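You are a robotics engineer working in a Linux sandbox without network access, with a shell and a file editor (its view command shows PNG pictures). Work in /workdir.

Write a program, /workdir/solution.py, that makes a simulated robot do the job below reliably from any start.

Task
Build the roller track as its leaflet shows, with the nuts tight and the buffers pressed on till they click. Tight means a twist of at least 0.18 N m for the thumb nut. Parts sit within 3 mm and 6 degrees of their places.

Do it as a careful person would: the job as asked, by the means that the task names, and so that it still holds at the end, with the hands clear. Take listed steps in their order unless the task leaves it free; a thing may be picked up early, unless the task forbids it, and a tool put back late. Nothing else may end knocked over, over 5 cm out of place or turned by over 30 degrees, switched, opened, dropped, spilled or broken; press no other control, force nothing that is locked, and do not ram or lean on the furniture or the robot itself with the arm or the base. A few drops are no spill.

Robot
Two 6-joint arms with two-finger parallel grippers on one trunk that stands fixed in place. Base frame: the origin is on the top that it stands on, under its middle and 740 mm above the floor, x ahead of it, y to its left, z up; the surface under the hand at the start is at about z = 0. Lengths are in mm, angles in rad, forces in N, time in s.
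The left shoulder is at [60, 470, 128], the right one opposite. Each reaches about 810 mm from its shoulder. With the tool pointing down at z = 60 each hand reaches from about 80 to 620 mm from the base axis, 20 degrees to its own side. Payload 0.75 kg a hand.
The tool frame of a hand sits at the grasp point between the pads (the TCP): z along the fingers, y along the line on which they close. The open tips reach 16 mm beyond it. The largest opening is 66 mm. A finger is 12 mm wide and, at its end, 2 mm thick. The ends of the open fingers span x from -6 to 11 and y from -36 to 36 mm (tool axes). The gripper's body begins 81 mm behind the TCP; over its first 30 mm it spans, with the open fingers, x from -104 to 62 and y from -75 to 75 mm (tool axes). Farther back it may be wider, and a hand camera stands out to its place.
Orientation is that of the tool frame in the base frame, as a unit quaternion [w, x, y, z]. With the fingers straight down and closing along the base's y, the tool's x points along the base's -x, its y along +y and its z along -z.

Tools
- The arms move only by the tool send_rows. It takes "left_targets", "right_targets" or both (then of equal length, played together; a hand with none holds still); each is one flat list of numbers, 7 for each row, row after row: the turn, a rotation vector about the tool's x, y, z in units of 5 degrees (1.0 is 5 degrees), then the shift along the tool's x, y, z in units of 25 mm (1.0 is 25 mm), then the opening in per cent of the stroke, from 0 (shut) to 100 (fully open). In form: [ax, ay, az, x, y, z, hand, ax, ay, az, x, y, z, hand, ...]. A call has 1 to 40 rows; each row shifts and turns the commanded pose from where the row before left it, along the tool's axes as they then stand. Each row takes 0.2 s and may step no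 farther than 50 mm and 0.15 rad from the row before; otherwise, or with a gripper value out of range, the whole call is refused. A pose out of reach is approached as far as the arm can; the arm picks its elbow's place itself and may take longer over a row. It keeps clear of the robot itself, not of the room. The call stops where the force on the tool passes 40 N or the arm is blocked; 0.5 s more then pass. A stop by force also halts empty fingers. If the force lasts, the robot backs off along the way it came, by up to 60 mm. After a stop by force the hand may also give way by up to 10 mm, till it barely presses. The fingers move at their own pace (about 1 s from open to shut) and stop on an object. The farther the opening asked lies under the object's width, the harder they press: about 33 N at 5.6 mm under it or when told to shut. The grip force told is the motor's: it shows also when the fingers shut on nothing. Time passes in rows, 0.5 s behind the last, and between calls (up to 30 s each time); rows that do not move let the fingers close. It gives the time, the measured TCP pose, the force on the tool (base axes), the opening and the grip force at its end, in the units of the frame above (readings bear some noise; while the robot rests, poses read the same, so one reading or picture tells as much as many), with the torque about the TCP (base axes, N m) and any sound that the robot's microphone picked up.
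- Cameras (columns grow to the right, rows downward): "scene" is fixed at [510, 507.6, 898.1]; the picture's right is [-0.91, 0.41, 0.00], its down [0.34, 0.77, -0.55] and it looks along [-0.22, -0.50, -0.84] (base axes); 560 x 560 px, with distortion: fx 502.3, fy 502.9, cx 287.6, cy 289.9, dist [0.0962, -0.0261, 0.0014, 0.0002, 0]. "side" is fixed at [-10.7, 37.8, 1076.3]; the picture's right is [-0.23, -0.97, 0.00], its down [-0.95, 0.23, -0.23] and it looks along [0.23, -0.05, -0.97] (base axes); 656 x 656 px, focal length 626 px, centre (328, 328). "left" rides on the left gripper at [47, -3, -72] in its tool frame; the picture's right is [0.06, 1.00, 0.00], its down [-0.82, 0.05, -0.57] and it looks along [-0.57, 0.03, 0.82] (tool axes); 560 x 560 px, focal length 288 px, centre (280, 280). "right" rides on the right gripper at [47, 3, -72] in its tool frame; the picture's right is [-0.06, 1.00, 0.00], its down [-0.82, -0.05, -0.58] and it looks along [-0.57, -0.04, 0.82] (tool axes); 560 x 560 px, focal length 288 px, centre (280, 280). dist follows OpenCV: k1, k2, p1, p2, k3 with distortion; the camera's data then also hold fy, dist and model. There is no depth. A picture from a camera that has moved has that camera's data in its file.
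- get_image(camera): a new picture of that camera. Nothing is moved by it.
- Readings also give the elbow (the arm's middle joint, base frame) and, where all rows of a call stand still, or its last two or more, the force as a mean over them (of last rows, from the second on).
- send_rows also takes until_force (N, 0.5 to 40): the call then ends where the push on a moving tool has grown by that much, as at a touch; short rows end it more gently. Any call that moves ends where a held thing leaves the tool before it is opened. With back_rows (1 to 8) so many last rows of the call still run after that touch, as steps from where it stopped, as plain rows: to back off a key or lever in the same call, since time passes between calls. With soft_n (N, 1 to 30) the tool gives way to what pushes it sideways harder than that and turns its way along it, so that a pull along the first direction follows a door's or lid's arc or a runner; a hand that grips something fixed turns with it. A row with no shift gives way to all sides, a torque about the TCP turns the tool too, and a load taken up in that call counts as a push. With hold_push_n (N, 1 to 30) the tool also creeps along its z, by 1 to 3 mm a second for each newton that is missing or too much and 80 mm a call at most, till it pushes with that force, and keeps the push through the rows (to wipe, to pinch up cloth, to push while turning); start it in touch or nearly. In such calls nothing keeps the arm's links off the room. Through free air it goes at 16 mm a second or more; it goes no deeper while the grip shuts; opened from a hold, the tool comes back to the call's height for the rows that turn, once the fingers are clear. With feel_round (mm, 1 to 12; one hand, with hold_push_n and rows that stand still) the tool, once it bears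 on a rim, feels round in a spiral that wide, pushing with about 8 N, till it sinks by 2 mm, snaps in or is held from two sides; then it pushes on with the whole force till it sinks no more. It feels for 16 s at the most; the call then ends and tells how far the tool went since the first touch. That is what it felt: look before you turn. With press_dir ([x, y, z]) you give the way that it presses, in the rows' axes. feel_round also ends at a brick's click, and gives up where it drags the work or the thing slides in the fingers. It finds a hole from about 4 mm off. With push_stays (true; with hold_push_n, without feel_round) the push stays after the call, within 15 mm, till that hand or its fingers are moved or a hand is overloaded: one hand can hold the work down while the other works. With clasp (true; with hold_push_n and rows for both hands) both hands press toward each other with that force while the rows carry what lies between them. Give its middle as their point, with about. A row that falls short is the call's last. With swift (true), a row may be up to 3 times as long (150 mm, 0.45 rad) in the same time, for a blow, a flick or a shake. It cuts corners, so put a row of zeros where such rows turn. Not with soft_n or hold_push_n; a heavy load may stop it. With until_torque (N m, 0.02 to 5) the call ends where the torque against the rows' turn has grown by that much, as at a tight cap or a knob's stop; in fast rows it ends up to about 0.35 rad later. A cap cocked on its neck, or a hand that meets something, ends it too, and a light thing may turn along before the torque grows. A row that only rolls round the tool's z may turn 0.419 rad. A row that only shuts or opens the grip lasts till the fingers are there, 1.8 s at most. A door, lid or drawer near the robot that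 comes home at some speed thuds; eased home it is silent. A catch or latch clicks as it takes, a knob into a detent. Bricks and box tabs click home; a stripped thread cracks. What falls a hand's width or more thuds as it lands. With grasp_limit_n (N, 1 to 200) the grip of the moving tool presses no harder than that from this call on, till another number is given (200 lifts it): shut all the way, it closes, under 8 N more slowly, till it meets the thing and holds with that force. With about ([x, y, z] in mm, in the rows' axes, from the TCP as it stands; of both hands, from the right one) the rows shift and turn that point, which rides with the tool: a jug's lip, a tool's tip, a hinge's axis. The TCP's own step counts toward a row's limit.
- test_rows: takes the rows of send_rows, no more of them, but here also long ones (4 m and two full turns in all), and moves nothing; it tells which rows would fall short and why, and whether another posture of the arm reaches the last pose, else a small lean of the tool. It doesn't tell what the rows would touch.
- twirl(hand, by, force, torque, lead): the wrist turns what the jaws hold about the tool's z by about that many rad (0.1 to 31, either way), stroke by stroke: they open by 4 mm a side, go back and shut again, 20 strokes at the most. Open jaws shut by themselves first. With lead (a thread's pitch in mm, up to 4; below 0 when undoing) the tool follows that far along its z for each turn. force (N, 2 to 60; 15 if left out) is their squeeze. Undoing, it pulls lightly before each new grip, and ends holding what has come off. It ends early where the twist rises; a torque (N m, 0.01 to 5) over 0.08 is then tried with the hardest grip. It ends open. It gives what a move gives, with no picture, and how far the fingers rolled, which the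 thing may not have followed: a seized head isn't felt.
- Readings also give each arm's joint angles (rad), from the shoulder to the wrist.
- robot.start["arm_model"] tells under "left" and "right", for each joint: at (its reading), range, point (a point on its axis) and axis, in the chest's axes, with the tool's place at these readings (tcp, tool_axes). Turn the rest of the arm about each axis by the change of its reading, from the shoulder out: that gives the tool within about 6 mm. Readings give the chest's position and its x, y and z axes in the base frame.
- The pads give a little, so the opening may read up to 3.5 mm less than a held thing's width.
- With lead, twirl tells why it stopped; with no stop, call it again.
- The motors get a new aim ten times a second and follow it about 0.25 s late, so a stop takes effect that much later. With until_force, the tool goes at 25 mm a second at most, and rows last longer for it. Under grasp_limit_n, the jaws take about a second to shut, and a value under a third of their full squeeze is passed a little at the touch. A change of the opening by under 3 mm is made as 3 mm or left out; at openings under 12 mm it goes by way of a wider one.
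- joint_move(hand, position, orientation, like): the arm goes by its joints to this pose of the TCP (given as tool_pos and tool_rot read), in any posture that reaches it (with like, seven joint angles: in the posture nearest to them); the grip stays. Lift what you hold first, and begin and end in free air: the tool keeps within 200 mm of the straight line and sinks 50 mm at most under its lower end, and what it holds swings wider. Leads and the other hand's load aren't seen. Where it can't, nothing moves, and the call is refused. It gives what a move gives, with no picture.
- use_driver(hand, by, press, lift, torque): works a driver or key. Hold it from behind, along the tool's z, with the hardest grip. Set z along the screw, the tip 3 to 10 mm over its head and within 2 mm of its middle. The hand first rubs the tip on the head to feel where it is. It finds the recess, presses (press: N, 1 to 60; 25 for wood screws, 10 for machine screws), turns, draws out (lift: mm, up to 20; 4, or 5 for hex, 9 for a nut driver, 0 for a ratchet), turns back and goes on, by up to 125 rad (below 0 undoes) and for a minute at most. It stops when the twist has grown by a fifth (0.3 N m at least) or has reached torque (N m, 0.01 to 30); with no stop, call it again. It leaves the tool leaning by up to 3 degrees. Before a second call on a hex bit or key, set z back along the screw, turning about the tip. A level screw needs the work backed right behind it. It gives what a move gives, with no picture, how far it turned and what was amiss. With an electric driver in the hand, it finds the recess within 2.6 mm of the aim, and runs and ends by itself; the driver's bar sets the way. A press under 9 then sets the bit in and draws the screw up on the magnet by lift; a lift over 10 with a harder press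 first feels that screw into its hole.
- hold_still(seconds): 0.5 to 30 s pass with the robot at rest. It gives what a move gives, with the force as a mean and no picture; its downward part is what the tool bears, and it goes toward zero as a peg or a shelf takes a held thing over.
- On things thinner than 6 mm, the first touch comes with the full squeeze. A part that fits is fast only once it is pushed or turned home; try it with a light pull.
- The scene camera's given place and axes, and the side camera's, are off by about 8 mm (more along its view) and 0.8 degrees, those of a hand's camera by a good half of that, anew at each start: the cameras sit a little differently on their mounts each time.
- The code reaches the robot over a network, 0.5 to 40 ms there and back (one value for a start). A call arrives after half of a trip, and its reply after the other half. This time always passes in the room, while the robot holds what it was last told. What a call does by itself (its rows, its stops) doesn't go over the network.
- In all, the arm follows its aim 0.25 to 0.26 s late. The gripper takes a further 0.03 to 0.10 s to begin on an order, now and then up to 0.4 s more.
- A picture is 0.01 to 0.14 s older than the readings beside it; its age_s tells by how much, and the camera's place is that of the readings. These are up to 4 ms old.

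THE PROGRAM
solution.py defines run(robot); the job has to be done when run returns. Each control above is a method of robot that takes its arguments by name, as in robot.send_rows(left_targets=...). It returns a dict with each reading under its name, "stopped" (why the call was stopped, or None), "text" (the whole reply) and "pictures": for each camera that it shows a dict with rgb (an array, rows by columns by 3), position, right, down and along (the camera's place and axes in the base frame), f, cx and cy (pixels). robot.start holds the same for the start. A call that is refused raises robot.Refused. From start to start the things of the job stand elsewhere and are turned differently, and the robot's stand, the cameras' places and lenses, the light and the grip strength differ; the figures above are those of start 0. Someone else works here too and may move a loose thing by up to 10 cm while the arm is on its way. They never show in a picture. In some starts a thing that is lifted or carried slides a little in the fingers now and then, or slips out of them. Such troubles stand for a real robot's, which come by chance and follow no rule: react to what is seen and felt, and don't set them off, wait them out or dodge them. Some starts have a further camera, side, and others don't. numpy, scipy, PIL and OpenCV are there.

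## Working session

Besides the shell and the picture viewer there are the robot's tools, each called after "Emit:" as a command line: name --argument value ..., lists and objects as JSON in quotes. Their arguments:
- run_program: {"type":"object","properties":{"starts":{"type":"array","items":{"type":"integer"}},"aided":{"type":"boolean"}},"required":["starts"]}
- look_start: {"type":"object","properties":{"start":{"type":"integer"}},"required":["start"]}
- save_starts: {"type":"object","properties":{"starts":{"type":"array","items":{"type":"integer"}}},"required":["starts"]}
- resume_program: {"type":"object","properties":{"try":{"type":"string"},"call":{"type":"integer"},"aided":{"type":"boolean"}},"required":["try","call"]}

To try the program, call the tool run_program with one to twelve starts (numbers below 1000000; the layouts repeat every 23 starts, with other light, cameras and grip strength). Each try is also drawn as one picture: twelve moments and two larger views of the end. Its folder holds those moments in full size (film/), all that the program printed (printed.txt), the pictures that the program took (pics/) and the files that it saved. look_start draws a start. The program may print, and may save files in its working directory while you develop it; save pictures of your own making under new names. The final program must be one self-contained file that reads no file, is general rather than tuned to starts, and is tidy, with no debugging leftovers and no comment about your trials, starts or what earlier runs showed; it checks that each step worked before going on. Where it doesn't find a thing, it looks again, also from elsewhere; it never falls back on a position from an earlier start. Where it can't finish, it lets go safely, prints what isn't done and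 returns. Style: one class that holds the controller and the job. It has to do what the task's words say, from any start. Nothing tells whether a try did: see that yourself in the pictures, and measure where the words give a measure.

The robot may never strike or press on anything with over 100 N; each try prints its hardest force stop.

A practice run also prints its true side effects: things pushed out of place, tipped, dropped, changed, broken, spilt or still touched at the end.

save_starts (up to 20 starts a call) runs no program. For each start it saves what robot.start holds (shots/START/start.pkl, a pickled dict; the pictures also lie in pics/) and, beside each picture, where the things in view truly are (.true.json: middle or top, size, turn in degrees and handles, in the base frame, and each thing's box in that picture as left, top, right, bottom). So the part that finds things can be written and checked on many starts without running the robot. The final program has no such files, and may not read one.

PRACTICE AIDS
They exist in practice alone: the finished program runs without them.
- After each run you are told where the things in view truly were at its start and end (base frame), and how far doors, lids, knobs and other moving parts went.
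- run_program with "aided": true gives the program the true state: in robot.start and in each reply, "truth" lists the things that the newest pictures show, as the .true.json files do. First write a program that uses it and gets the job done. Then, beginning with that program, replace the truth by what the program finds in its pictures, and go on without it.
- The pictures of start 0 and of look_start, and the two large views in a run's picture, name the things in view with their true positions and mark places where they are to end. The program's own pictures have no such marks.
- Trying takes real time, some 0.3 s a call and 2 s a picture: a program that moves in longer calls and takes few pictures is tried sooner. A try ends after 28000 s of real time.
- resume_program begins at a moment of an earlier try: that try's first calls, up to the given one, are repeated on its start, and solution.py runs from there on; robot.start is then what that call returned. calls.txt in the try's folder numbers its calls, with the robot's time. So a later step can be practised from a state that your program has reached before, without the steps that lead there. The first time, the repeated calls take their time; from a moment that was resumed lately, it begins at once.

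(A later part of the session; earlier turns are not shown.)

```bash
cd /workdir/dev; cat src/1_geometry.py src/2_shapes.py
```

```text
"""Build the roller track in the leaflet's order: rollers, buffers, stop plate, rails, thumb nuts, flag.

The arms are first calibrated on pictures of the track's frame. Each part is then found by its colour, measured by
fitting its edges, carried by whichever arm reaches (with a stop on the way where one grip won't do), set in and
checked in a new picture. Lengths are in mm and angles in rad; a pose is a 4 x 4 matrix.
"""
import contextlib
import functools
import itertools
from types import SimpleNamespace as Record

import cv2
import numpy as np
from numpy.linalg import inv, norm
from scipy.spatial.distance import cdist
from scipy.spatial.transform import Rotation

X, Y, Z = np.eye(3)
DEG = np.pi / 180


# ------------------------------------------------------------------------------------------------ rigid motions

def shift(*vector):
    pose = np.eye(4)
    pose[:3, 3] = np.ravel(vector)
    return pose


def turn(vector):
    pose = np.eye(4)
    pose[:3, :3] = cv2.Rodrigues(np.asarray(vector, float))[0]
    return pose


def twist(six):
    """The pose for a shift and a rotation vector."""
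    return shift(six[:3]) @ turn(six[3:])


def untwist(pose):
    return np.r_[pose[:3, 3], Rotation.from_matrix(pose[:3, :3]).as_rotvec()]


def apply(pose, points):
    return np.asarray(points, float) @ pose[:3, :3].T + pose[:3, 3]


def adjoint(pose):
    """Carries a small twist from a pose's own axes into those of its parent."""
    out = np.kron(np.eye(2), pose[:3, :3])
    out[:3, 3:] = np.cross(pose[:3, 3], pose[:3, :3].T).T
    return out


def spread(sigmas, axes):
    """The covariance of a twist whose six standard deviations are given along other axes."""
    carry = adjoint(axes)
    return carry @ np.diag(np.square(sigmas)) @ carry.T


def facing(pose):
    """A pose's rotation alone."""
    return shift(-pose[:3, 3]) @ pose


def upright(pose):
    """The pose on the table with the same place and heading."""
    return shift(*pose[:2, 3], 0) @ turn(Z * np.arctan2(pose[1, 0], pose[0, 0]))


def offset(one, other):
    """How far two poses are apart, counting a degree as a millimetre."""
    return norm(untwist(inv(one) @ other) * (1, 1, 1, 57, 57, 57))


def between(start, end, share):
    return shift((end[:3, 3] - start[:3, 3]) * share) @ start @ turn(untwist(inv(start) @ end)[3:] * share)


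# ------------------------------------------------------------------------------------------------------ the arms

DOWN = np.diag([-1., 1, -1, 1])
SIDE = {"left": -1, "right": 1}
OTHER = {"left": "right", "right": "left"}
SHOULDER = {"left": np.array([60., 470, 128]), "right": np.array([60., -470, 128])}
UPPER_ARM, FOREARM, HAND = np.array([59.5, 0, 300]), 300., 199.7
JOINT_LOW = np.array([-2.9, -1.7, 0.55, -2.9, 0.25, -2.97])
JOINT_HIGH = np.array([2.9, 1.17, 2.95, 2.9, 2.13, 2.97])
RAISED, TUCKED = np.array([-0.05, 1.55, 0, 1.65]), np.array([-0.5, 1.8, 0, 1.8])     # joints 2 to 5, hand high up
PLAY = np.array([2.8, 18, 7.5, 2, 3.5, 3]) * 1e-3      # how far friction lets each joint trail its aim
SAG = np.array([0, -2, -1, 0, 0, 0]) * 1e-3            # the middle of that play
LAST_JOINT = np.eye(6)[5]
STROKE = 66.
PAD = np.array([4., 0, 8])                             # the middle of the pads, in the tool's axes
CAMERA = {"left": shift(50.5, -2, -78) @ turn(np.array([-28, -26.5, 83.5]) * DEG),
          "right": shift(51.5, 3, -77.5) @ turn(np.array([-26.8, -28.8, 90.5]) * DEG)}


def chain(hand, joints):
    """The tool's pose at these joint angles, with each joint's axis and a point on it."""
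    side = SIDE[hand]
    pose, axes, points = shift(SHOULDER[hand]), [], []
    for axis, angle, link in zip((side * Z, Y, Y, side * Z, Y, side * Z), joints,
                                 (0 * Z, UPPER_ARM, FOREARM * Z, 0 * Z, 0 * Z, HAND * Z)):
        axes.append(pose[:3, :3] @ axis)
        points.append(pose[:3, 3])
        pose = pose @ turn(axis * angle) @ shift(link)
    return pose, np.array(axes), np.array(points)


def forward(hand, joints):
    return chain(hand, joints)[0]


def jacobian(hand, joints, point=(0, 0, 0)):
    pose, axes, points = chain(hand, joints)
    return np.vstack([np.cross(axes, apply(pose, point) - points).T, axes.T])


def inverse(hand, pose):
    """The joint angles for a pose, elbow up; out of reach the arm comes out stretched."""
    side, upper = SIDE[hand], norm(UPPER_ARM)
    wrist = pose[:3, 3] - pose[:3, 2] * HAND - SHOULDER[hand]
    heading, kink = np.arctan2(wrist[1], wrist[0]), np.arctan2(UPPER_ARM[0], UPPER_ARM[2])
    bend = np.arccos(min(1, max(-1, (wrist @ wrist - upper ** 2 - FOREARM ** 2) / (2 * upper * FOREARM))))
    lean = (np.arctan2(np.hypot(*wrist[:2]), wrist[2])
            - np.arctan2(FOREARM * np.sin(bend), upper + FOREARM * np.cos(bend)))
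    rest = turn(-Y * (lean + bend)) @ turn(-Z * heading) @ pose
    return np.array([side * heading, lean - kink, bend + kink, side * np.arctan2(rest[1, 2], rest[0, 2]),
                     np.arctan2(np.hypot(*rest[:2, 2]), rest[2, 2]), side * np.arctan2(rest[2, 1], -rest[2, 0])])


def joint_room(joints):
    """How far the joints are from the nearest end of their working range."""
    return min((joints - JOINT_LOW).min(), (JOINT_HIGH - joints).min())


@functools.lru_cache(None)
def gripper_balls(gap):
    """Balls (x, y, z, radius) in the tool's axes that cover the gripper; those of its body include a margin."""
    balls = []
    for z in (16, 12, 8, 3, -3, -10, -18, -27, -37, -46, -55, -64):
        back, front, inner, outer = (np.interp(-z, (-16, 37, 52, 73), ends) for ends in
                                     ((-1.5, -22, -29, -23), (9, 20, 27, 25), (0, 5.5, 7, 7), (2.4, 25, 31, 32)))
        balls += [(x, side * (gap / 2 + y), z, (16 - z) / 20) for side in (1, -1) for y in (inner, outer)
                  for x in np.linspace(back, front, 3 if z > -5 else 5)]
    balls += [(x, y, -87, 20) for x in (-18, 14) for y in np.linspace(-60, 60, 7)]
    balls += [(55, 0, -85, 16), (36, 0, -86, 10), (-50, 0, -122, 18), (-12, 0, -120, 36), (-10, 0, -160, 45)]
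    balls += [(x, y, z, 20) for x, z in ((-78, -118), (-100, -106), (-104, -122)) for y in (-14, 14)]
    return np.array(balls + [(0, 0, -HAND, 48)])


def finger_outline(gap):
    """Sharp edges of the two fingers, by which a hand's camera finds its own place."""
    lines = []
    for side in (1, -1):
        front, back, root, low, high = (np.array((x, side * (gap / 2 + y), z)) for x, y, z in (
            (9, -0.05, 15.5), (-1.43, -0.1, 15.97), (-26.14, 6.82, -51.7), (8.54, 2.26, 14.8), (19.03, 24.84, -37)))
        lines += [(front, back, 8), (back, root, 40),
                  (low + (high - low) * 0.03, low + (high - low) * (0.9 if gap > 45 else 0.7), 30)]
    return solid(lines)


def finger_hulls(gap):
    """Corners of convex pieces that hide what lies behind the fingers."""
    blade = [(9, 0, 16), (-1.5, 0, 16), (9, 2.4, 16), (-1.5, 2.4, 16),
             (-27, 6.8, -52), (-27, 30, -52), (19.5, 25, -37), (18.5, 5.5, -37)]
    root = [(x, y, z) for x, z in ((19, -37), (25, -42), (28, -52), (24, -78), (-22, -78), (-26, -55))
            for y in (6.5, 33)]
    return [(np.array(piece) + Y * gap / 2) * (1, side, 1) for piece in (blade, root) for side in (1, -1)]


def apart(balls, others):
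    """The least distance between two sets of balls."""
    return (cdist(balls[:, :3], others[:, :3]) - balls[:, 3:] - others[:, 3]).min()


def sweep(start, end):
    """Postures from one to another, all joints turning evenly, about a centimetre apart."""
    return np.linspace(start, end, int(norm((end - start) * (550, 550, 400, 200, 200, 150)) / 10) + 2)


def paced(hand, postures):
    """The postures of a leg at which rows end: gently at both ends, and within a row's limits."""
    poses = [forward(hand, joints) for joints in postures]
    steps = [untwist(inv(one) @ two) for one, two in zip(poses, poses[1:])]
    rows = np.cumsum([0] + [max(norm(step[:3]) / 40, norm(step[3:]) / 0.135, 1e-6) for step in steps])
    if rows[-1] < 0.01:
        return []
    marks = np.cumsum([0.5] + [1] * int(rows[-1]) + [0.5, 0.2])
    return np.transpose([np.interp(marks / marks[-1] * rows[-1], rows, angles) for angles in np.transpose(postures)])


# -------------------------------------------------------------------------------------------------------- shapes

def solid(lines=(), rings=(), boxes=(), drums=(), fillet=None):
    """A shape: edges to look for in pictures, and the boxes and drums that it fills.

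    A line is (from, to, points), a ring (axis, middle, radius, points), a box two opposite corners and a drum
    (axis, middle, radius, half length, points on each line of its outline). An axis is 0, 1 or 2.
    A fillet (height and radius of its middle line, own radius, points) rounds the top of a drum about z.
    """
    points, ways = [np.zeros((0, 3))], [np.zeros((0, 3))]
    for start, end, count in lines:
        way = np.subtract(end, start)
        points.append(start + np.outer(np.arange(1, count + 1) / (count + 1), way))
        ways.append(np.tile(way / norm(way), (count, 1)))
    for axis, middle, radius, count in rings:
        angles, plane = np.arange(count) * 2 * np.pi / count, np.delete(np.eye(3), axis, 0)
        points.append(middle + radius * np.c_[np.cos(angles), np.sin(angles)] @ plane)
        ways.append(np.c_[-np.sin(angles), np.cos(angles)] @ plane)
    boxes = np.sort(np.reshape(boxes, (-1, 2, 3)).astype(float), 1)
    corners = [*boxes.reshape(-1, 3), np.zeros(3)]
    for axis, middle, radius, half, _ in drums:
        size = np.where(np.arange(3) == axis, half, radius)
        corners += [middle - size, middle + size]
    return Record(points=np.vstack(points), ways=np.vstack(ways), boxes=boxes, drums=drums, fillet=fillet,
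                  low=np.min(corners, 0), high=np.max(corners, 0))


def joined(pieces):
    """One shape made of posed shapes that are turned by right angles only."""
    drums = [(int(abs(pose[:3, axis]).argmax()), apply(pose, middle), *rest)
             for shape, pose in pieces for axis, middle, *rest in shape.drums]
    whole = solid(boxes=np.vstack([apply(pose, shape.boxes) for shape, pose in pieces]), drums=drums)
    whole.points = np.vstack([apply(pose, shape.points) for shape, pose in pieces])
    whole.ways = np.vstack([shape.ways @ pose[:3, :3].T for shape, pose in pieces])
    return whole


def box_lines(low, high, counts):
    """The twelve edges of a box, with so many points on those along x, y and z."""
    lines = []
    for corner in itertools.product(*zip(low, high)):
        lines += [(corner, np.where(np.arange(3) == axis, high, corner), counts[axis])
                  for axis in range(3) if corner[axis] == low[axis]]
    return lines


def distance(shape, points, far=90.):
    """How far points (in the shape's axes) lie outside it; values above far are lower bounds."""
    def outside(excess):
        return norm(np.maximum(excess, 0), axis=-1) + np.minimum(excess.max(-1), 0)

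    out = outside(np.maximum(shape.low - points, points - shape.high))
    near = out < far
    if near.any():
        points = points[near]
        gaps = [outside(np.maximum(shape.boxes[:, :1] - points, points - shape.boxes[:, 1:]))]
        for axis, middle, radius, half, _ in shape.drums:
            local = points - middle
            gaps.append(outside(np.c_[norm(np.delete(local, axis, 1), axis=1) - radius, abs(local[:, axis]) - half]))
        out[near] = np.vstack(gaps).min(0)
    return out


def hidden(shape, points, eye, grow):
    """Which points the shape, grown by so much, hides from the eye."""
    rays = eye - points
    rays[abs(rays) < 1e-9] = 1e-9
    first = (shape.boxes[:, 0] - grow - points[:, None]) / rays[:, None]
    last = (shape.boxes[:, 1] + grow - points[:, None]) / rays[:, None]
    out = (np.minimum(first, last).max(2).clip(0) < np.maximum(first, last).min(2).clip(None, 1)).any(1)
    for axis, middle, radius, half, _ in shape.drums:
        local = points - middle
        across, way = np.delete(local, axis, 1), np.delete(rays, axis, 1)
        length = (way ** 2).sum(1)
        nearest = -(across * way).sum(1) / length
        chord = np.sqrt((nearest ** 2 - ((across ** 2).sum(1) - (radius + grow) ** 2) / length).clip(0))
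        ends = np.sort([(end * (half + grow) - local[:, axis]) / rays[:, axis] for end in (-1, 1)], 0)
        out |= np.maximum(ends[0], nearest - chord).clip(0) < np.minimum(ends[1], nearest + chord).clip(None, 1)
    return out


# The frame's axes: x toward the buffer end, the flag's socket at +y, z up from the table.
FRAME_TOP = 49.8
NOTCHES = 86.6 - 46.04 * np.arange(6)
BRAKE_NOTCHES = (0, 3)
STUDS = [(x, y) for y in (78, -78) for x in (63.57, -120.56)]
PINS = [(131.63, 32), (131.63, -32)]
PLATE_SLOT = 154.69
SOCKET = ((117.5, 72.4, FRAME_TOP), (137.85, 85.8, 71.6))


def frame_shape():
    end, top = 168.5, FRAME_TOP
    lines, rings, boxes, drums = box_lines(*SOCKET, (4, 4, 4)), [], [SOCKET], []
    cuts = [(x, 5.7, 4.37, 39.2) for x in NOTCHES[::-1]] + [(PLATE_SLOT, 4.7, 3.24, 16.5)]
    for side in (1, -1):
        inner, joint, outer = side * 65, side * 76, side * 87
        lines += [((-end, y, z), (end, y, z), count) for y, z, count in ((outer, top, 60), (outer, 0, 12))]
        for x in (end, -end):
            lines += [((x, outer, top), (x, inner, top), 8)] + [((x, y, 0), (x, y, top), 5) for y in (inner, outer)]
        boxes.append(((-end, joint, 0), (end, outer, top)))
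        x = -end
        for middle, mouth, half, floor in cuts:
            lines += [((x, inner, top), (middle - mouth, inner, top), 8),
                      ((middle - half, inner, floor), (middle + half, inner, floor), 2)]
            for wall in (-1, 1):
                lines += [((middle + wall * mouth, inner, top), (middle + wall * mouth, joint, top), 3),
                          ((middle + wall * half, inner, floor), (middle + wall * half, inner, top - 3), 2)]
            boxes += [((x, inner, 0), (middle - mouth, joint, top)),
                      ((middle - mouth, inner, 0), (middle + mouth, joint, floor))]
            x = middle + mouth
        lines.append(((x, inner, top), (end, inner, top), 2))
        boxes.append(((x, inner, 0), (end, joint, top)))
    for places, foot, tip, radius in ((STUDS, top, 76, 2.97), (PINS, 31.4, 47.9, 2.85)):
        drums += [(2, (x, y, (foot + tip - 1.5) / 2), 3.92, (tip - 1.5 - foot) / 2, 6) for x, y in places]
        rings += [(2, (x, y, tip), radius, 10) for x, y in places]
    for near, far, height in ((148.5, 114.9, 31.4), (16.3, -23.3, 19.5), (-123.8, -163.4, 19.5)):
        boxes.append(((near, -65, 0), (far, 65, height)))
        lines += [((x, -65, height), (x, 65, height), 25) for x in (near, far)]
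        lines += [((near, y, height), (far, y, height), 8) for y in (-65, 65)]
    return solid(lines, rings, boxes, drums)


def roller_shape():
    rings = [(0, side * x * X, radius, count) for side in (1, -1)
             for x, radius, count in ((59.4, 13.8, 24), (62.9, 12.3, 16))]
    return solid(rings=rings, drums=[(0, 0 * X, 14, 59.4, 20), (0, 0 * X, 12.3, 62.9, 0), (0, 0 * X, 4, 74.5, 0)])


def rail_shape():
    box = (-136, -11, -9), (136, 11, 9)
    return solid(box_lines(*box, (30, 6, 3)), [(2, (x, 0, 9), 4.5, 12) for x in (-92.07, 92.07)], [box])


def plate_shape():
    lines = [((-71, y, z), (71, y, z), 20) for y in (-3, 3) for z in (-39, 39)]
    lines += [((x, y, -35), (x, y, 35), 12) for y in (-3, 3) for x in (-75, 75)]
    return solid(lines, boxes=[((-75, -3, -39), (75, 3, 39))])


def flag_shape():
    head, stem = ((-23, -2.5, 16), (23, 2.5, 60)), ((-6, -2.5, -60), (6, 2.5, 16))
    return solid(box_lines(*head, (10, 1, 8)) + box_lines(*stem, (2, 0, 12)), boxes=[head, stem])


def nut_shape():
    return solid(rings=[(2, 9 * Z, 13.07, 24), (2, -5 * Z, 13.07, 16), (2, 9 * Z, 4.25, 20)],
                 drums=[(2, 2 * Z, 13.07, 7, 3), (2, 0 * Z, 8, 9, 0)])


def buffer_shape():
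    return solid(rings=[(2, -19.9 * Z, 10.7, 32)], drums=[(2, -1.7 * Z, 10.7, 18.2, 10), (2, 0 * Z, 7.3, 19.9, 0)],
                 fillet=(16.5, 7.3, 3.4, 40))


def grid(*ranges):
    return np.array(list(itertools.product(*ranges)), float)


def spins(axis, count):
    return [turn(axis * 2 * np.pi * k / count) for k in range(count)]


def roller_kind(colour, count):
    return Record(
        shape=roller_shape(), colour=colour, count=count, width=28, play=9, lift=26, depth=11, loose=0, leeway=2.5,
        skin=grid(range(-50, 51, 10), [0], [0]),
        balls=np.r_[grid(range(-50, 51, 10), [0], [0], [14]), grid((-70, 70), [0], [0], [4])],
        alike=[flip @ spin for flip in spins(Z, 2) for spin in spins(X, 48)],
        holds=[(0, 0, 4, 7, 0)], tilts=(0, 12, 24),
        rests=[(np.eye(4), 22, (120, 28), (22,))], falls=[(np.eye(4), 14, (120, 28), (14,))])


# For each kind of part, in axes at its middle:
#   width, play  what the fingers close on, and how much wider they open to go round it
#   lift, depth  how far above its place it is free to travel, and how far it goes into its place
#   loose        how far above its place it rests till it is pressed or screwed on
#   leeway       how far from its place it may seem in a picture when it is there
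#   skin, balls  points that show its colour, and balls that cover it
#   alike        turns that leave it looking the same
#   holds, tilts which point (x, z) may be held at which point (x, z) of the tool at what cost, and at what angles
#   rests        how it may lie: turn, height, size of its outline from above, heights at which it fills that outline
KINDS = {
    "steel roller": roller_kind("grey", 4),
    "brake roller": roller_kind("orange", 2),
    "buffer": Record(
        shape=buffer_shape(), colour="black", count=2, width=22, play=10, lift=30, depth=16.5, loose=5, leeway=2.5,
        skin=grid([-4, 4], [-4, 4], [-14, 0, 14]), balls=grid([0], [0], (-9, 0, 9), [12]),
        alike=spins(Z, 24), holds=[(0, 7, 4, 10, 0), (0, 0, 4, 13, 1.5)], tilts=(0, 15, 30, 38, 45, 52, 60, 75, 90, 105, 120),
        rests=[(turn(Y * 90 * DEG), 11, (40, 22), (11,))], falls=[(np.eye(4), 20, (22, 22), (4, 36))]),
    "stop plate": Record(
        shape=plate_shape(), colour="red", count=1, width=6, play=16, lift=48, depth=33.5, loose=0, leeway=2.5,
        skin=grid(range(-66, 67, 12), [0], (-10, 10, 30)), balls=grid(range(-70, 71, 14), [0], range(-35, 36, 14), [4]),
        alike=spins(Z, 2), holds=[(0, 26, 4, 8, 0), (-30, 28, 4, 8, 0.6), (30, 28, 4, 8, 0.6)], tilts=(0, 15, 30, 42),
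        rests=[(np.eye(4), 45, (150, 6), (30, 80))], falls=[]),
    "rail": Record(
        shape=rail_shape(), colour="yellow", count=2, width=22, play=11, lift=40, depth=26.2, loose=0, leeway=5,
        skin=grid(range(-130, 131, 20), (-6, 6), [8]), balls=grid(range(-126, 127, 14), [0], [2], [11]),
        alike=spins(Z, 2), holds=[(0, 3, 4, 8, 0), (0, 4, 4, 10, 0.5)], tilts=(0, 10, 20, 30, 40),
        rests=[(np.eye(4), 9, (272, 22), (2, 17))], falls=[]),
    "thumb nut": Record(
        shape=nut_shape(), colour="yellow", count=4, width=26.5, play=11, lift=24, depth=8.7, loose=6.8, leeway=3,
        skin=grid((-7, 7), (-7, 7), (3, 8)), balls=grid([0], [0], [4], [13]),
        alike=spins(Z, 24), holds=[(0, 3.5, 0, 8, 0)], tilts=(0, 12, 24, 36),
        rests=[(np.eye(4), 9, (26, 26), (6, 17))], falls=[]),
    "flag": Record(
        shape=flag_shape(), colour="blue", count=1, width=5, play=16, lift=36, depth=21.8, loose=0, leeway=2.5,
        skin=np.r_[grid((-19, 19), [0], (20, 32, 44, 56)), grid([0], [0], range(-30, 15, 10))],
        balls=np.r_[grid((-18, 0, 18), [0], (21, 38, 55), [6]), grid([0], [0], range(-54, 15, 10), [6])],
        alike=spins(Z, 2), holds=[(0, 40, 4, 8, 0), (0, 2, 4, 8, 0.3)], tilts=(0, 15, 30, 45, 55),
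        rests=[(np.eye(4), 66, (46, 5), (86, 122))], falls=[]),
}
FRAME = frame_shape()
ROLLER_SIDES = solid(drums=[(*drum[:4], drum[4] // 2) for drum in roller_shape().drums])
ACROSS = turn(Z * 90 * DEG)
SLOTS = [shift(x, 0, 43.2) @ ACROSS for x in NOTCHES]
STEPS = {"steel roller": [slot for number, slot in enumerate(SLOTS) if number not in BRAKE_NOTCHES],
         "brake roller": [SLOTS[number] for number in BRAKE_NOTCHES],
         "buffer": [shift(*pin, 51.4) for pin in PINS],
         "stop plate": [shift(PLATE_SLOT, 0, 55.5) @ ACROSS],
         "rail": [shift(-28.5, y, 58.8) for y in (78, -78)],
         "thumb nut": [shift(*stud, 76.8) for stud in STUDS],
         "flag": [shift(127.7, 79.1, 109.8)]}
LEAFLET = solid(box_lines((0, -215, 0), (1, 215, 305), (0, 40, 30)), boxes=[((0, -215, 0), (4, 215, 305))])
LEAFLET_LEAN = turn(Y * 28.6 * DEG)
TRAY = solid(boxes=[((-81, -135, 0), (81, 135, 6)), ((65, -135, 0), (81, 135, 26)), ((-65, -135, 0), (-81, 135, 26))])
HOLDERS = {"stop plate": solid(boxes=[((-50, -28, -45), (50, 28, -23)), ((-90, -28, -45), (90, 28, -39))]),
           "flag": solid(boxes=[((-13, -9.5, -66), (13, 9.5, -40)), ((-20, -28, -66), (20, 28, -60))])}
ROBOT = solid(drums=[(2, (0, 0, 30), 48, 30, 0), (2, (-8, 0, 130), 32, 130, 0), (2, (-25, 0, 400), 35, 200, 0)]
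              + [(2, (60, y, half), radius, half, 0) for y in (470, -470) for radius, half in ((111, 6), (70, 60))])


STANDOFF = shift(0, 0, -60)      # from a grip back to where the hand looks at the part
NUDGES = [(0, 0), (0, 0), (1.3, 0), (-1.3, 0), (0, 1.3), (0, -1.3)]
LOOKOUTS = np.array([(440, 70), (420, 290), (240, 270), (120, -60), (130, -230), (290, -250), (450, -80), (480, -260),
                     (620, -400), (460, -430), (290, -430)], float)
RUNNING_GRIP, HARD_GRIP = 12, 200      # N; the first lets the fingers slip before a thread can come to harm
TIGHT = 0.28                     # N m at the wrist: the 0.18 that are asked for, the joint's friction and a margin
RAIL_CANTS = (0, 8, -8, 15, -15)       # degrees by which the fingers may roll a rail that lies close to something
END_OVER = turn(Y * np.pi)
STOPOVER = 3.                    # what changing hands or grips costs in a plan


def new_part(name, pose):
    """A part lies at a pose, or in a seat of the frame, or is in a hand with a grip, or is lost."""
    return Record(name=name, kind=KINDS[name], pose=pose, seat=None, hand=None, grip=None, lost=False, done=False,
                  holder=(HOLDERS[name], pose) if name in HOLDERS else None, mishaps=0, evidence=0.)


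def carried(pose, balls):
    return np.c_[apply(pose, balls[:, :3]), balls[:, 3]]


@functools.lru_cache(None)
def grips(name):
    """The ways to hold a kind of part: its pose in the tool's axes, and a cost."""
    kind, found = KINDS[name], []
    body = gripper_balls(0)[gripper_balls(0)[:, 2] < -70]
    tilts = sorted({way * tilt for tilt in kind.tilts for way in (1, -1)})
    for (x, z, pad_x, pad_z, cost), tilt in itertools.product(kind.holds, tilts):
        grip = shift(pad_x, 0, pad_z) @ DOWN @ turn(Y * tilt * DEG) @ shift(-x, 0, -z)
        if apart(body, carried(grip, kind.balls)) > 0:
            found.append((grip, cost))
    return found


def walls(right, ahead):
    return solid(boxes=[((-500, right - 200, 0), (1000, right, 900)), ((ahead, -900, 0), (ahead + 200, 900, 900))])
```

```bash
cd /workdir/dev; cat src/4_motion.py
```

```text
# ------------------------------------------------------------------------------------------------------- the job

class TrackBuilder:
    """Drives both arms and does the job. A step that goes wrong raises RuntimeError and is tried anew."""

    def __init__(self, robot):
        self.robot, self.reading = robot, robot.start
        self.arms = {hand: Record(aim=self.joints(hand), slack=np.zeros(6), gap=STROKE, load=None, wood=None,
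                                  mount=CAMERA[hand], mount_doubt=np.diag([4, 4, 4, 0.015, 0.015, 0.015]) ** 2)
                     for hand in SIDE}
        self.errors, self.mishaps = np.zeros(39), (RuntimeError, robot.Refused)
        self.frame, self.parts, self.clicked = None, [], False
        self.attempt, self.failures, self.frame_lost = None, [], False
        self.fixtures = {"robot": (ROBOT, np.eye(4)), "walls": (walls(-550, 690), np.eye(4)),
                         "leaflet": (solid(boxes=[((0, -400, 0), (4, 250, 305))]), shift(500, 0, 0) @ LEAFLET_LEAN),
                         "unseen": (solid(boxes=[((-100, -800, 0), (800, 800, 128))]), np.eye(4))}
        self.adopt(self.errors)

    # ---- where the arms are

    def joints(self, hand):
        """The joint angles as read, made finer with the pose that is read beside them."""
        joints = np.delete(self.reading[hand + "_joint angles"], 2)
        pose, weights = forward(hand, joints), np.repeat([1 / 0.15, 1 / 0.0012], 3)
        read = Rotation.from_quat(np.roll(self.reading[hand + "_tool_rot"], -1))
        miss = np.r_[self.reading[hand + "_tool_pos"] - pose[:3, 3],
                     (read * Rotation.from_matrix(pose[:3, :3].T)).as_rotvec()]
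        effect = jacobian(hand, joints) * weights[:, None]
        return joints + np.linalg.solve(effect.T @ effect + np.eye(6) / 0.0007 ** 2, effect.T @ (miss * weights))

    def model(self, hand, errors):
        """An arm's joint offsets, its camera's pose on the tool and the error of its stand."""
        own, foot = errors[:36].reshape(2, 18)[int(hand == "right")], shift(SHOULDER[hand] - 48 * Z)
        return own[:6], twist(own[6:12]) @ self.arms[hand].mount, foot @ twist(own[12:]) @ inv(foot)

    def adopt(self, errors):
        self.errors = errors
        for hand, arm in self.arms.items():
            arm.offsets, arm.camera, arm.stand = self.model(hand, errors)

    def tool(self, hand, joints=None):
        """Where the tool truly is, now or at these joint readings."""
        arm = self.arms[hand]
        return arm.stand @ forward(hand, (self.joints(hand) if joints is None else joints) + arm.offsets)

    def posture(self, hand, pose):
        """The joint readings at which the tool truly has this pose."""
        return inverse(hand, inv(self.arms[hand].stand) @ pose) - self.arms[hand].offsets

    def room(self, hand, pose):
        """How far a pose is within reach, as an angle; below zero it is out of reach or too near the arm's foot."""
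        joints = self.posture(hand, pose)
        body = pose[:3, 3] - 100 * pose[:3, 2] - SHOULDER[hand]
        out = norm(body[:2])
        foot = 166 + 22 * abs(pose[:2, 1] @ body[:2]) / out - 0.3 * max(body[2] + 10, 0)
        return min(joint_room(joints), joint_room(joints + self.arms[hand].offsets) + 0.05, (out - foot) / 100)

    # ---- what is in the way

    def things(self, *without):
        """Shapes and poses of all that stands on the table."""
        lying = [part for part in self.parts
                 if part.hand is None and not part.lost and all(part is not other for other in without)]
        return ([(FRAME, self.frame)] * (self.frame is not None) + list(self.fixtures.values())
                + [(part.kind.shape, self.place(part)) for part in lying]
                + [part.holder for part in self.parts if part.holder])

    def place(self, part):
        if part.hand:
            return self.tool(part.hand) @ part.grip
        return part.pose if part.seat is None else self.frame @ part.seat

    def body(self, hand, joints, gap, load=None):
        """Balls that cover the gripper, the forearm and a load, in the base frame."""
        balls = gripper_balls(round(gap))
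        if load is not None:
            balls = np.r_[balls, carried(load.grip, load.kind.balls)]
        pose, _, points = chain(hand, joints + self.arms[hand].offsets)
        forearm = np.c_[np.linspace(points[3], points[2], 6)[1:], [42] * 5]
        return np.r_[carried(self.arms[hand].stand @ pose, balls), forearm]

    def gauge(self, hand, gap, load=None, without=(), alone=False):
        """A function that tells how far a posture keeps from the table, the things on it and the other arm."""
        things = [(shape, inv(pose)) for shape, pose in self.things(*without)]
        other = self.body(OTHER[hand], self.joints(OTHER[hand]), self.reading[OTHER[hand] + "_grip_width"])

        def clearance(joints):
            balls = self.body(hand, joints, gap, load)
            elbow = chain(hand, joints)[2][2]
            upper_arm = np.c_[np.linspace(SHOULDER[hand], elbow, 6)[:4], [50] * 4]
            gaps = [balls[:, 2]] + [distance(shape, apply(back, balls[:, :3])) for shape, back in things]
            return min((np.min(gaps, 0) - balls[:, 3]).min(), apart(balls[:-5], upper_arm),
                       np.inf if alone else apart(balls, other))

        return clearance

    # ---- moving

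    def call(self, control, **arguments):
        self.reading = getattr(self.robot, control)(**arguments)
        self.clicked = self.clicked or any("heard" in line and ("snap" in line or "click" in line)
                                           for line in self.reading["text"].splitlines())
        return self.reading["stopped"]

    def send(self, hand, aims, gap=None, rest=0, **options):
        """Aim the joints at these angles, a row for each, then rest for some rows.

        Tells whether a twist that was asked for ended the call. Any other stop is a mishap.
        """
        arm = self.arms[hand]
        arm.gap = arm.gap if gap is None else min(gap, STROKE)
        aims = [arm.aim, *aims]
        poses = [forward(hand, aim) for aim in aims]
        steps = [untwist(inv(one) @ two) for one, two in zip(poses, poses[1:])] + [np.zeros(6)] * rest
        rows = np.round([[*step[3:] / (5 * DEG), *step[:3] / 25, arm.gap / STROKE * 100] for step in steps], 7)
        for change in np.diff(aims, axis=0):
            arm.slack = np.clip(arm.slack + change / PLAY, -1, 1)
        arm.aim = aims[-1]
        for piece in np.array_split(rows, -(-len(rows) // 40)):
            stopped = self.call("send_rows", **{hand + "_targets": piece.ravel().tolist()}, **options)
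            if stopped or "out of reach" in self.reading["text"]:
                arm.aim, arm.slack = self.joints(hand), np.zeros(6)
                if "until_torque" in options and "torque grew" in self.reading["text"]:
                    return True
                raise RuntimeError(f"the {hand} arm was stopped: {stopped or 'out of reach'}")
        return False

    def roll(self, hand, angle, step=0.4, **options):
        """Turn the tool about its own axis by the last joint alone; clockwise is positive when it points down."""
        aim = self.arms[hand].aim
        aims = np.linspace(aim, aim + SIDE[hand] * angle * LAST_JOINT, int(abs(angle) / step) + 2)
        return self.send(hand, aims[1:], **options)

    def feel(self, hand):
        """Press down lightly and feel round in a small spiral, till what the hand holds sinks."""
        self.ease(hand)
        self.call("send_rows", **{hand + "_targets": [0] * 7}, hold_push_n=6, feel_round=2,
                  press_dir=(-forward(hand, self.joints(hand))[2, :3]).tolist())
        self.arms[hand].slack = np.zeros(6)
        self.rebase(hand)

    def rebase(self, hand):
        """In free air the aim leads the joints by their friction alone; this keeps errors from adding up."""
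        arm = self.arms[hand]
        arm.aim = self.joints(hand) + SAG + arm.slack * PLAY

    def ease(self, hand):
        """Take off the push with which the arm bears on something."""
        arm, now = self.arms[hand], self.joints(hand)
        lag = np.clip(arm.aim - now, SAG - PLAY, SAG + PLAY)
        if abs(arm.aim - now - lag).max() > 0.003:
            self.send(hand, np.linspace(arm.aim, now + lag, 3)[1:])
            arm.slack = (lag - SAG) / PLAY

    def line(self, hand, start, end, step=10.):
        """Postures along the straight way between two poses, without the first."""
        way = untwist(inv(start) @ end)
        count = int(max(norm(way[:3]), 250 * norm(way[3:])) / step) + 1
        return [self.posture(hand, between(start, end, k / count)) for k in range(1, count + 1)]

    def move(self, hand, target, point=PAD, step=15.):
        """Take a point of the tool precisely to its place at a pose nearby.

        Each joint is led by the lag that friction gives it. Where a joint would have to turn back by a hair,
        which it does unevenly, it stays and the others make up for it.
        """
        arm, now = self.arms[hand], self.joints(hand)
        path = np.array(self.line(hand, self.tool(hand), target, step))
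        need, options = path[-1] - now, []
        effect = jacobian(hand, now, point) * np.array([1, 1, 0.35, 60, 60, 70])[:, None]
        for free in grid(*[(1, 0)] * 6):
            change = free * np.linalg.lstsq(effect * free, effect @ need, rcond=1e-4)[0]
            lead = free * (np.sign(change) - arm.slack) * PLAY * 0.8
            options.append((norm(effect @ (change - need)) ** 2 + norm(0.22 * effect * lead) ** 2, change, lead))
        _, change, lead = min(options, key=lambda option: option[0])
        aims = np.clip(arm.aim - now, SAG - PLAY - 0.012, SAG + PLAY + 0.012) + lead + [now, *(path + change - need)]
        self.send(hand, [*aims[1:-1], 0.25 * aims[-2] + 0.75 * aims[-1], aims[-1]] if abs(need).max() > 0.015
                  else aims[-1:])
        turned = self.joints(hand) - now
        arm.slack = np.where((abs(turned) > 0.001) & (turned * change > 0), np.sign(turned), arm.slack)

    def settle(self, hand, target, point=PAD, within=0.45, span=20.):
        """Move till a point of the tool, and what reaches a span beyond it, is within so many mm over its place."""
        for _ in range(8):
            self.move(hand, target, point)
            error = target @ inv(self.tool(hand))
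            miss = apply(target, point) - apply(self.tool(hand), point)
            if norm([*miss[:2], span * error[1, 0]]) < within and -within - 1 < miss[2] < within + 2.5:
                break
        return miss

    def route(self, hand, target, gap, load):
        """Legs of postures that lead to a pose clear of everything, with a wide margin if that can be had."""
        gauge = self.gauge(hand, gap, load)
        clearance = functools.lru_cache(None)(lambda joints: gauge(np.array(joints)))

        def exits(joints):
            pose, ways = self.tool(hand, joints), [[[joints]]]
            for lift in (20, 45, 80, 120):
                for end in (shift(Z * lift) @ pose, pose @ shift(Z * -lift))[:1 + (load is None)]:
                    leg = [joints, *self.line(hand, pose, end)]
                    if min(map(joint_room, leg)) > -0.03:
                        ways.append([leg])
            return ways + [[*way, sweep(way[0][-1], way[0][-1] + share * (np.r_[joints[0], high, joints[5]] - way[0][-1]))]
                           for way in ways[:3] for high, share in ((RAISED, 0.3), (RAISED, 0.6), (RAISED, 1), (TUCKED, 1))]

        def clear(path, first, last):
            index = 0
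            while index < len(path):
                spare = clearance(tuple(path[index])) - min(margin, first + margin / 7 * index - 2.5,
                                                            last + margin / 7 * (len(path) - 1 - index) - 2.5)
                if spare < 0:
                    return False
                index += 1 + int(spare / 15)
            return True

        start, goal = self.joints(hand), self.posture(hand, target)
        first, last = gauge(start), gauge(goal)
        for margin in (15, 9, 4):
            outs = [way for way in exits(start) if clear(np.vstack(way), first, np.inf)]
            ins = [way for way in exits(goal) if clear(np.vstack(way), last, np.inf)]
            routes = [[*out, sweep(out[-1][-1], back[-1][-1]), *[leg[::-1] for leg in back[::-1]]]
                      for out in outs for back in ins]
            for legs in sorted(routes, key=lambda legs: sum(map(len, legs))):
                if clear(np.vstack(legs), first, last):
                    return legs
        raise RuntimeError(f"the {hand} arm has no clear way")

    def travel(self, hand, target, gap=None):
        """Go to a pose by a way that is clear."""
        arm = self.arms[hand]
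        width = arm.load.kind.width if arm.load else max(arm.gap, gap or 0)
        legs = self.route(hand, target, width, arm.load)
        self.ease(hand)
        self.send(hand, [legs[0][0] + SAG, *(aim + SAG for leg in legs for aim in paced(hand, leg))], gap)
        self.rebase(hand)

    def park(self, hand):
        resting = np.r_[0.15, RAISED, 0]
        if abs(self.joints(hand) - resting).max() > 0.1:
            self.travel(hand, self.tool(hand, resting))
```

```bash
cd /workdir/dev; cat src/3_vision.py
```

```text
# -------------------------------------------------------------------------------------------------------- vision

def make_view(picture, camera, gap, wood):
    """Prepare a hand camera's picture, given the camera's pose on the tool, the fingers' gap and the table's hue."""
    rgb = picture["rgb"].astype(np.float32)
    level = np.median(rgb[::8, ::8].sum(2)) / 3 + 10
    soft = cv2.GaussianBlur(np.log(rgb + 0.25 * level), (0, 0), 0.7)
    dx, dy = cv2.Sobel(soft, -1, 1, 0) / 8, cv2.Sobel(soft, -1, 0, 1) / 8
    tensor = np.dstack([(dx * dx - dy * dy).sum(2), 2 * (dx * dy).sum(2), (dx * dx + dy * dy).sum(2)])
    tensor = cv2.GaussianBlur(tensor, (0, 0), 0.9)
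    view = Record(image=cv2.GaussianBlur(rgb / level, (0, 0), 0.6), slopes=tensor[..., :2] / (tensor[..., 2:] + 9e-4),
                  focal=picture["f"], centre=np.array([picture["cx"], picture["cy"]]) - 0.5)
    view.wood, view.colours = colours(rgb, wood)
    gripper = np.zeros(rgb.shape[:2], np.uint8)
    gripper[-35:] = 1
    for hull in finger_hulls(gap) if gap is not None else ():
        cv2.fillConvexPoly(gripper, cv2.convexHull(project(view, apply(inv(camera), hull)).astype(np.int32)), 1)
    view.free = cv2.dilate(gripper, np.ones((7, 7), np.uint8)) == 0
    return view


def colours(rgb, wood):
    """The hue of the table's wood, found anew if it is None, and a mask for each colour, judged against it."""
    red, green, blue = np.log(cv2.GaussianBlur(rgb, (0, 0), 0.8) + 3).transpose(2, 0, 1)
    red, blue = red - green, blue - green
    if wood is None:
        brown = (abs(red - 0.25) < 0.2) & (abs(blue + 0.42) < 0.25) & (green > 3.6)
        wood = [np.median(plane[brown]) for plane in (red, green, blue)] if brown.mean() > 0.05 else (0.22, 4.4, -0.35)
    red, blue = red - wood[0], blue - wood[2]
    cool = blue - red
    table = (abs(cool) < 0.2) & (abs(red) < 0.12) & (green > wood[1] - 0.9)
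    light = green - (np.median(green[table]) if table.mean() > 0.05 else wood[1])
    return wood, {"yellow": (blue < -0.38) & (red < 0.18 - 0.2 * blue), "orange": (blue < -0.3) & (red > 0.3),
                  "red": (red > 0.5) & (blue > -0.4), "blue": cool > 1.15, "slate": (cool > 0.5) & (light > -1.3),
                  "black": (light < -0.75) & (cool > 0.2) | (light < -1.3),
                  "grey": (cool > 0.27) & (cool < 1) & (light > -0.75),
                  "white": (cool > 0.27) & (cool < 0.85) & (light > -0.25), "wood": table}


def project(view, points):
    return points[..., :2] / np.maximum(points[..., 2:], 1e-3) * view.focal + view.centre


def sample(image, pixels, border=cv2.BORDER_CONSTANT):
    return cv2.remap(image, pixels.astype(np.float32), None, cv2.INTER_LINEAR, borderMode=border)


def lookup(mask, pixels):
    """A mask's values at pixels; False at the picture's border and beyond."""
    index = np.rint(pixels.clip(0, len(mask) - 1)).astype(int)
    return mask[index[..., 1], index[..., 0]] & (index.min(-1) >= 3) & (index.max(-1) < len(mask) - 3)


def in_sight(view, points, others):
    """Which points, in the camera's axes, are in the picture and hidden neither by the fingers nor by others."""
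    seen = (points[:, 2] > 15) & lookup(view.free, project(view, points))
    for shape, pose in others:
        back = inv(pose)
        seen[seen] = ~hidden(shape, apply(back, points[seen]), back[:3, 3], 0.8)
    return seen


def visible_edges(view, shape, pose, others):
    """The edge points that show when the shape has this pose in the camera's axes, with their pixels, their
    normals in the picture and how a twist of the shape moves them along those normals."""
    eye = inv(pose)[:3, 3]
    points, ways = [shape.points], [shape.ways]
    for axis, middle, radius, half, count in shape.drums:
        along = np.eye(3)[axis]
        toward = (eye - middle) * (1 - along)
        near = min(radius / norm(toward), 1)
        toward = toward / norm(toward)
        for side in (1, -1) if count else ():
            rim = middle + radius * (near * toward + side * np.sqrt(1 - near ** 2) * np.cross(along, toward))
            points.append(rim + np.outer(np.linspace(-half, half, count + 2)[1:-1], along))
            ways.append(np.tile(along, (count, 1)))
    if shape.fillet:
        height, radius, rounding, count = shape.fillet
        out = np.array([spin[:3, 0] for spin in spins(Z, count)])
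        slope = np.arctan((radius - out @ eye) / (eye[2] - height))
        out, slope = out[slope > 0], slope[slope > 0, None]
        points.append(out * (radius + rounding * np.cos(slope)) + Z * (height + rounding * np.sin(slope)))
        ways.append(np.cross(Z, out))
    points, ways = np.vstack(points), np.vstack(ways)
    placed = apply(pose, points)
    pixels = project(view, placed)
    tangents = project(view, apply(pose, points + 0.1 * ways)) - pixels
    lengths = norm(tangents, axis=1)
    keep = lengths * placed[:, 2] > 0.025 * view.focal
    keep[keep] = in_sight(view, placed[keep], others)
    keep[keep] = ~hidden(shape, points[keep], eye, -0.25)
    points, placed, normals = points[keep], placed[keep], tangents[keep, ::-1] * (1, -1) / lengths[keep, None]
    pull = np.c_[normals, -(normals * placed[:, :2]).sum(1) / placed[:, 2]] * view.focal / placed[:, 2:] @ pose[:3, :3]
    return Record(points=points, pixels=pixels[keep], normals=normals, motion=np.c_[pull, np.cross(points, pull)])


def edge_offsets(view, edges, reach):
    """Along each normal, where the three strongest edges of the picture lie and how much they count."""
    steps = np.arange(-reach - 1.5, reach + 1.6, 0.5)
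    pixels = edges.pixels[:, None] + steps[:, None] * edges.normals[:, None]
    along = edges.normals[:, None, ::-1] * (1, -1)
    profile = sum(sample(view.image, pixels + along * k, cv2.BORDER_REPLICATE) for k in (-1, 0, 1)) / 3
    change = norm(profile[:, 2:] - profile[:, :-2], axis=2)
    before, here, after = change[:, :-2], change[:, 1:-1], change[:, 2:]
    peak = (here > before) & (here >= after) & lookup(view.free, pixels[:, 2:-2])
    offsets = steps[2:-2] + peak * 0.25 * (before - after) / np.minimum(before - 2 * here + after, -1e-9)
    strength = peak * here / (norm(profile[:, 2:-2], axis=2) + 0.4)
    best = np.argsort(-strength, 1)[:, :3]
    strength, offsets = np.take_along_axis(strength, best, 1), np.take_along_axis(offsets, best, 1)
    return offsets, strength ** 2 / (strength ** 2 + 0.025 ** 2) * np.sqrt(strength / (strength[:, :1] + 1e-9))


def refine(view, shape, guess, doubt, start, others=(), rounds=((5, 2.5), (3, 1.2), (2, 0.7))):
    """Pull a shape's edges from a start onto those of the picture, held by a guess with the covariance doubt."""
    fit, hold = Record(pose=start, score=0., count=0, information=np.zeros((6, 6))), inv(doubt)
    for reach, width in rounds:
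        edges = visible_edges(view, shape, fit.pose, others)
        if len(edges.points) < 6:
            return Record(pose=start, score=0., count=0, information=np.zeros((6, 6)))
        offsets, strength = edge_offsets(view, edges, reach)
        step, drift, scale = np.zeros(6), untwist(inv(guess) @ fit.pose), max(width, 1) ** -2
        for _ in range(6):
            weights = strength * np.exp(-0.5 * ((offsets - (edges.motion @ step)[:, None]) / width) ** 2)
            weights = weights / (weights.sum(1, keepdims=True) + 0.25) * scale
            information = (edges.motion.T * weights.sum(1)) @ edges.motion
            step = np.linalg.solve(information + hold, edges.motion.T @ (weights * offsets).sum(1) - hold @ drift)
        score = (strength * np.exp(-0.5 * (offsets - (edges.motion @ step)[:, None]) ** 2)).max(1).mean()
        fit = Record(pose=fit.pose @ twist(step), score=score, count=len(edges.points), information=information)
    return fit


def locate(view, shape, guess, doubt, others=(), tries=600):
    """The best fit of a shape near a guess: a random search on the directions of edges, then refinement."""
    edges, random = visible_edges(view, shape, guess, others), np.random.default_rng(0)
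    if len(edges.points) < 6:
        return refine(view, shape, guess, doubt, guess, others)
    chosen = random.permutation(len(edges.points))[:240]
    across, down = edges.normals[chosen].T
    wanted, root = np.c_[across ** 2 - down ** 2, 2 * across * down].astype(np.float32), np.linalg.cholesky(doubt)
    variances, axes = np.linalg.eigh(2 * root.T @ edges.motion.T @ edges.motion @ root / len(edges.points))
    reach, root, slopes = np.sqrt(variances.clip(1e-9)), root @ axes, view.slopes * view.free[..., None]

    def merit(trials, blur):
        twists = trials.reshape(-1, 6) @ root.T
        turned = edges.points[chosen] @ Rotation.from_rotvec(twists[:, 3:]).as_matrix().transpose(0, 2, 1)
        found = sample(cv2.GaussianBlur(slopes, (0, 0), blur), project(view, apply(guess, turned + twists[:, None, :3])))
        return (found * wanted).sum(2).mean(1).reshape(trials.shape[:-1]) * np.exp(-(trials ** 2).sum(-1) / 150)

    blur = float(np.clip(reach.max() / 5, 1, 4))
    trials = random.normal(size=(tries, 6))
    trials, best = trials[np.argsort(-merit(trials, blur))], []
    while len(trials) and len(best) < 20:
        best.append(trials[0])
        trials = trials[norm((trials - trials[0]) * reach, axis=1) > 1.5 * blur]
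    best = np.array(best)
    for width in np.maximum(blur * np.array([1, 0.8, 0.6, 0.5, 0.3, 0.3]), 0.7):
        trials = best[:, None] + random.normal(size=(len(best), 40, 6)) * np.minimum(0.5, 0.7 * width / reach)
        trials[:, 0] = best
        merits = merit(trials, width)
        best = trials[np.arange(len(best)), merits.argmax(1)][np.argsort(-merits.max(1))[:max(3, len(best) * 3 // 4)]]
    fits = [refine(view, shape, guess, doubt, guess @ twist(root @ trial), others) for trial in (np.zeros(6), *best)]
    return max(fits, key=lambda fit: fit.score * min(fit.count, len(edges.points) * 0.8)
               * np.exp(-norm(np.linalg.solve(root, untwist(inv(guess) @ fit.pose))) ** 2 / 300))


def relocate(view, shape, guess, doubt, others):
    """Like locate, but a shape that has plainly moved farther than the doubt allows is found too."""
    near, far = locate(view, shape, guess, doubt, others), locate(view, shape, guess, 16 * doubt, others, 2500)
    return far if far.score > near.score + 0.04 and far.count > 0.7 * near.count else near


def colour_share(view, kind, pose, others):
    """The share of a part's visible skin that has its colour, at this pose in the camera's axes."""
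    points = apply(pose, kind.skin)
    points = points[in_sight(view, points, others)]
    return lookup(view.colours[kind.colour], project(view, points)).mean() if len(points) > 1 else 0.


def hole_evidence(view, pose, others):
    """How plainly a view shows that a buffer at this pose has its hole in the end where it should be, from -1 to 1."""
    eye = inv(pose)[:3, 3]
    face, circle = 20 * np.sign(eye[2]) * Z, np.array([spin[:3, 0] for spin in spins(Z, 16)])
    points = apply(pose, [circle * radius + face for radius in (1, 2.2, 6, 7.2)]).reshape(-1, 3)
    if not in_sight(view, points, others).all():
        return 0.
    middle, rim = sample(view.image, project(view, points).reshape(2, -1, 2)).sum(2).mean(1) + 0.02
    slant, span = abs(eye[2] - face[2]) / norm(eye - face), norm(eye - face)
    return (np.clip((0.7 - middle / rim) / 0.25, -1, 1) * -np.sign(eye[2]) * np.clip((slant - 0.3) / 0.3, 0, 1)
            * min(1, 250 / span) ** 2)


MAP_CORNER, MAP_STEP = np.array([-80., -760]), 2.
MAP = np.stack(np.meshgrid(np.arange(440), np.arange(640)), -1) * MAP_STEP + MAP_CORNER


def from_above(view, colour, heights):
    """Maps of the table: where something of this colour may stand at all these heights, and what the view covers."""
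    filled = covered = cv2.circle(np.zeros(MAP.shape[:2], np.uint8),
                                  ((view.pose[:2, 3] - MAP_CORNER) / MAP_STEP).astype(int).tolist(),
                                  int(1.5 * view.pose[2, 3] / MAP_STEP), 1, -1) > 0
    lens = np.c_[np.eye(3, 2) * view.focal, [*view.centre, 1]] @ inv(view.pose)[:3]
    masks = np.dstack([view.colours[colour], view.free]).astype(np.float32)
    for height in heights:
        plane = lens @ np.c_[np.eye(4, 2) * MAP_STEP, [*MAP_CORNER, height, 1]]
        seen = cv2.warpPerspective(masks, plane, MAP.shape[1::-1], flags=cv2.INTER_LINEAR | cv2.WARP_INVERSE_MAP)
        filled, covered = filled & (seen[..., 0] > 0.4), covered & (seen[..., 1] > 0.9)
    return filled & covered, covered


def blobs(filled, size):
    """Poses on the table for the patches of a map that could be all or most of an outline of this size."""
    poses = []
    filled = cv2.morphologyEx(filled.astype(np.uint8), cv2.MORPH_OPEN, np.ones((1 + size[1] // 14 * 2,) * 2, np.uint8)
                              ) if size[0] > 100 else filled.astype(np.uint8)
    for contour in cv2.findContours(filled, cv2.RETR_EXTERNAL, cv2.CHAIN_APPROX_SIMPLE)[0]:
        middle, sides, angle = cv2.minAreaRect(contour)
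        width, length = (np.sort(sides) + 1) * MAP_STEP
        if 0.55 * size[0] < length < 1.15 * size[0] + 12 and 0.4 * size[1] < width < 1.5 * size[1] + 8:
            heading = turn(Z * (angle + 90 * (sides[0] < sides[1])) * DEG)
            pose, missing = shift(*(MAP_CORNER + np.array(middle) * MAP_STEP), 0) @ heading, (size[0] - length) / 2
            poses += [pose @ shift(x, 0, 0) for x in ((-missing, missing) if missing > 8 else (0,))]
    return poses


def frame_guesses(view, count=4):
    """Where the frame may be, from its three slate crossbars with bare wood between them."""
    slate, wood = (from_above(view, colour, (20,))[0][::2, ::2].astype(np.float32) for colour in ("slate", "wood"))
    step, found = 2 * MAP_STEP, []
    x, y = np.meshgrid(*[np.arange(-46, 47) * step] * 2)
    for angle in np.arange(0, 180, 4) * DEG:
        along, across = x * np.cos(angle) + y * np.sin(angle), y * np.cos(angle) - x * np.sin(angle)
        inside = (abs(across) < 62) & (abs(along) < 156)
        bars = inside & ((abs(along) < 18) | (abs(along) > 120))
        match = cv2.filter2D(slate - wood, -1, (2. * bars - 1. * (inside & ~bars)).astype(np.float32),
                             borderType=cv2.BORDER_CONSTANT)
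        _, best, _, place = cv2.minMaxLoc(match)
        found.append((best, shift(*(MAP_CORNER + np.array(place) * step), 0) @ turn(Z * angle)))
    poses = []
    for _, pose in sorted(found, key=lambda entry: -entry[0]):
        if all(norm(pose[:, 3] - other[:, 3]) > 25 or abs(pose[:, 0] @ other[:, 0]) < 0.98 for other in poses):
            poses.append(pose)
    return [pose @ flip @ shift(4.7, 0, 0) for pose in poses[:count] for flip in spins(Z, 2)]
```

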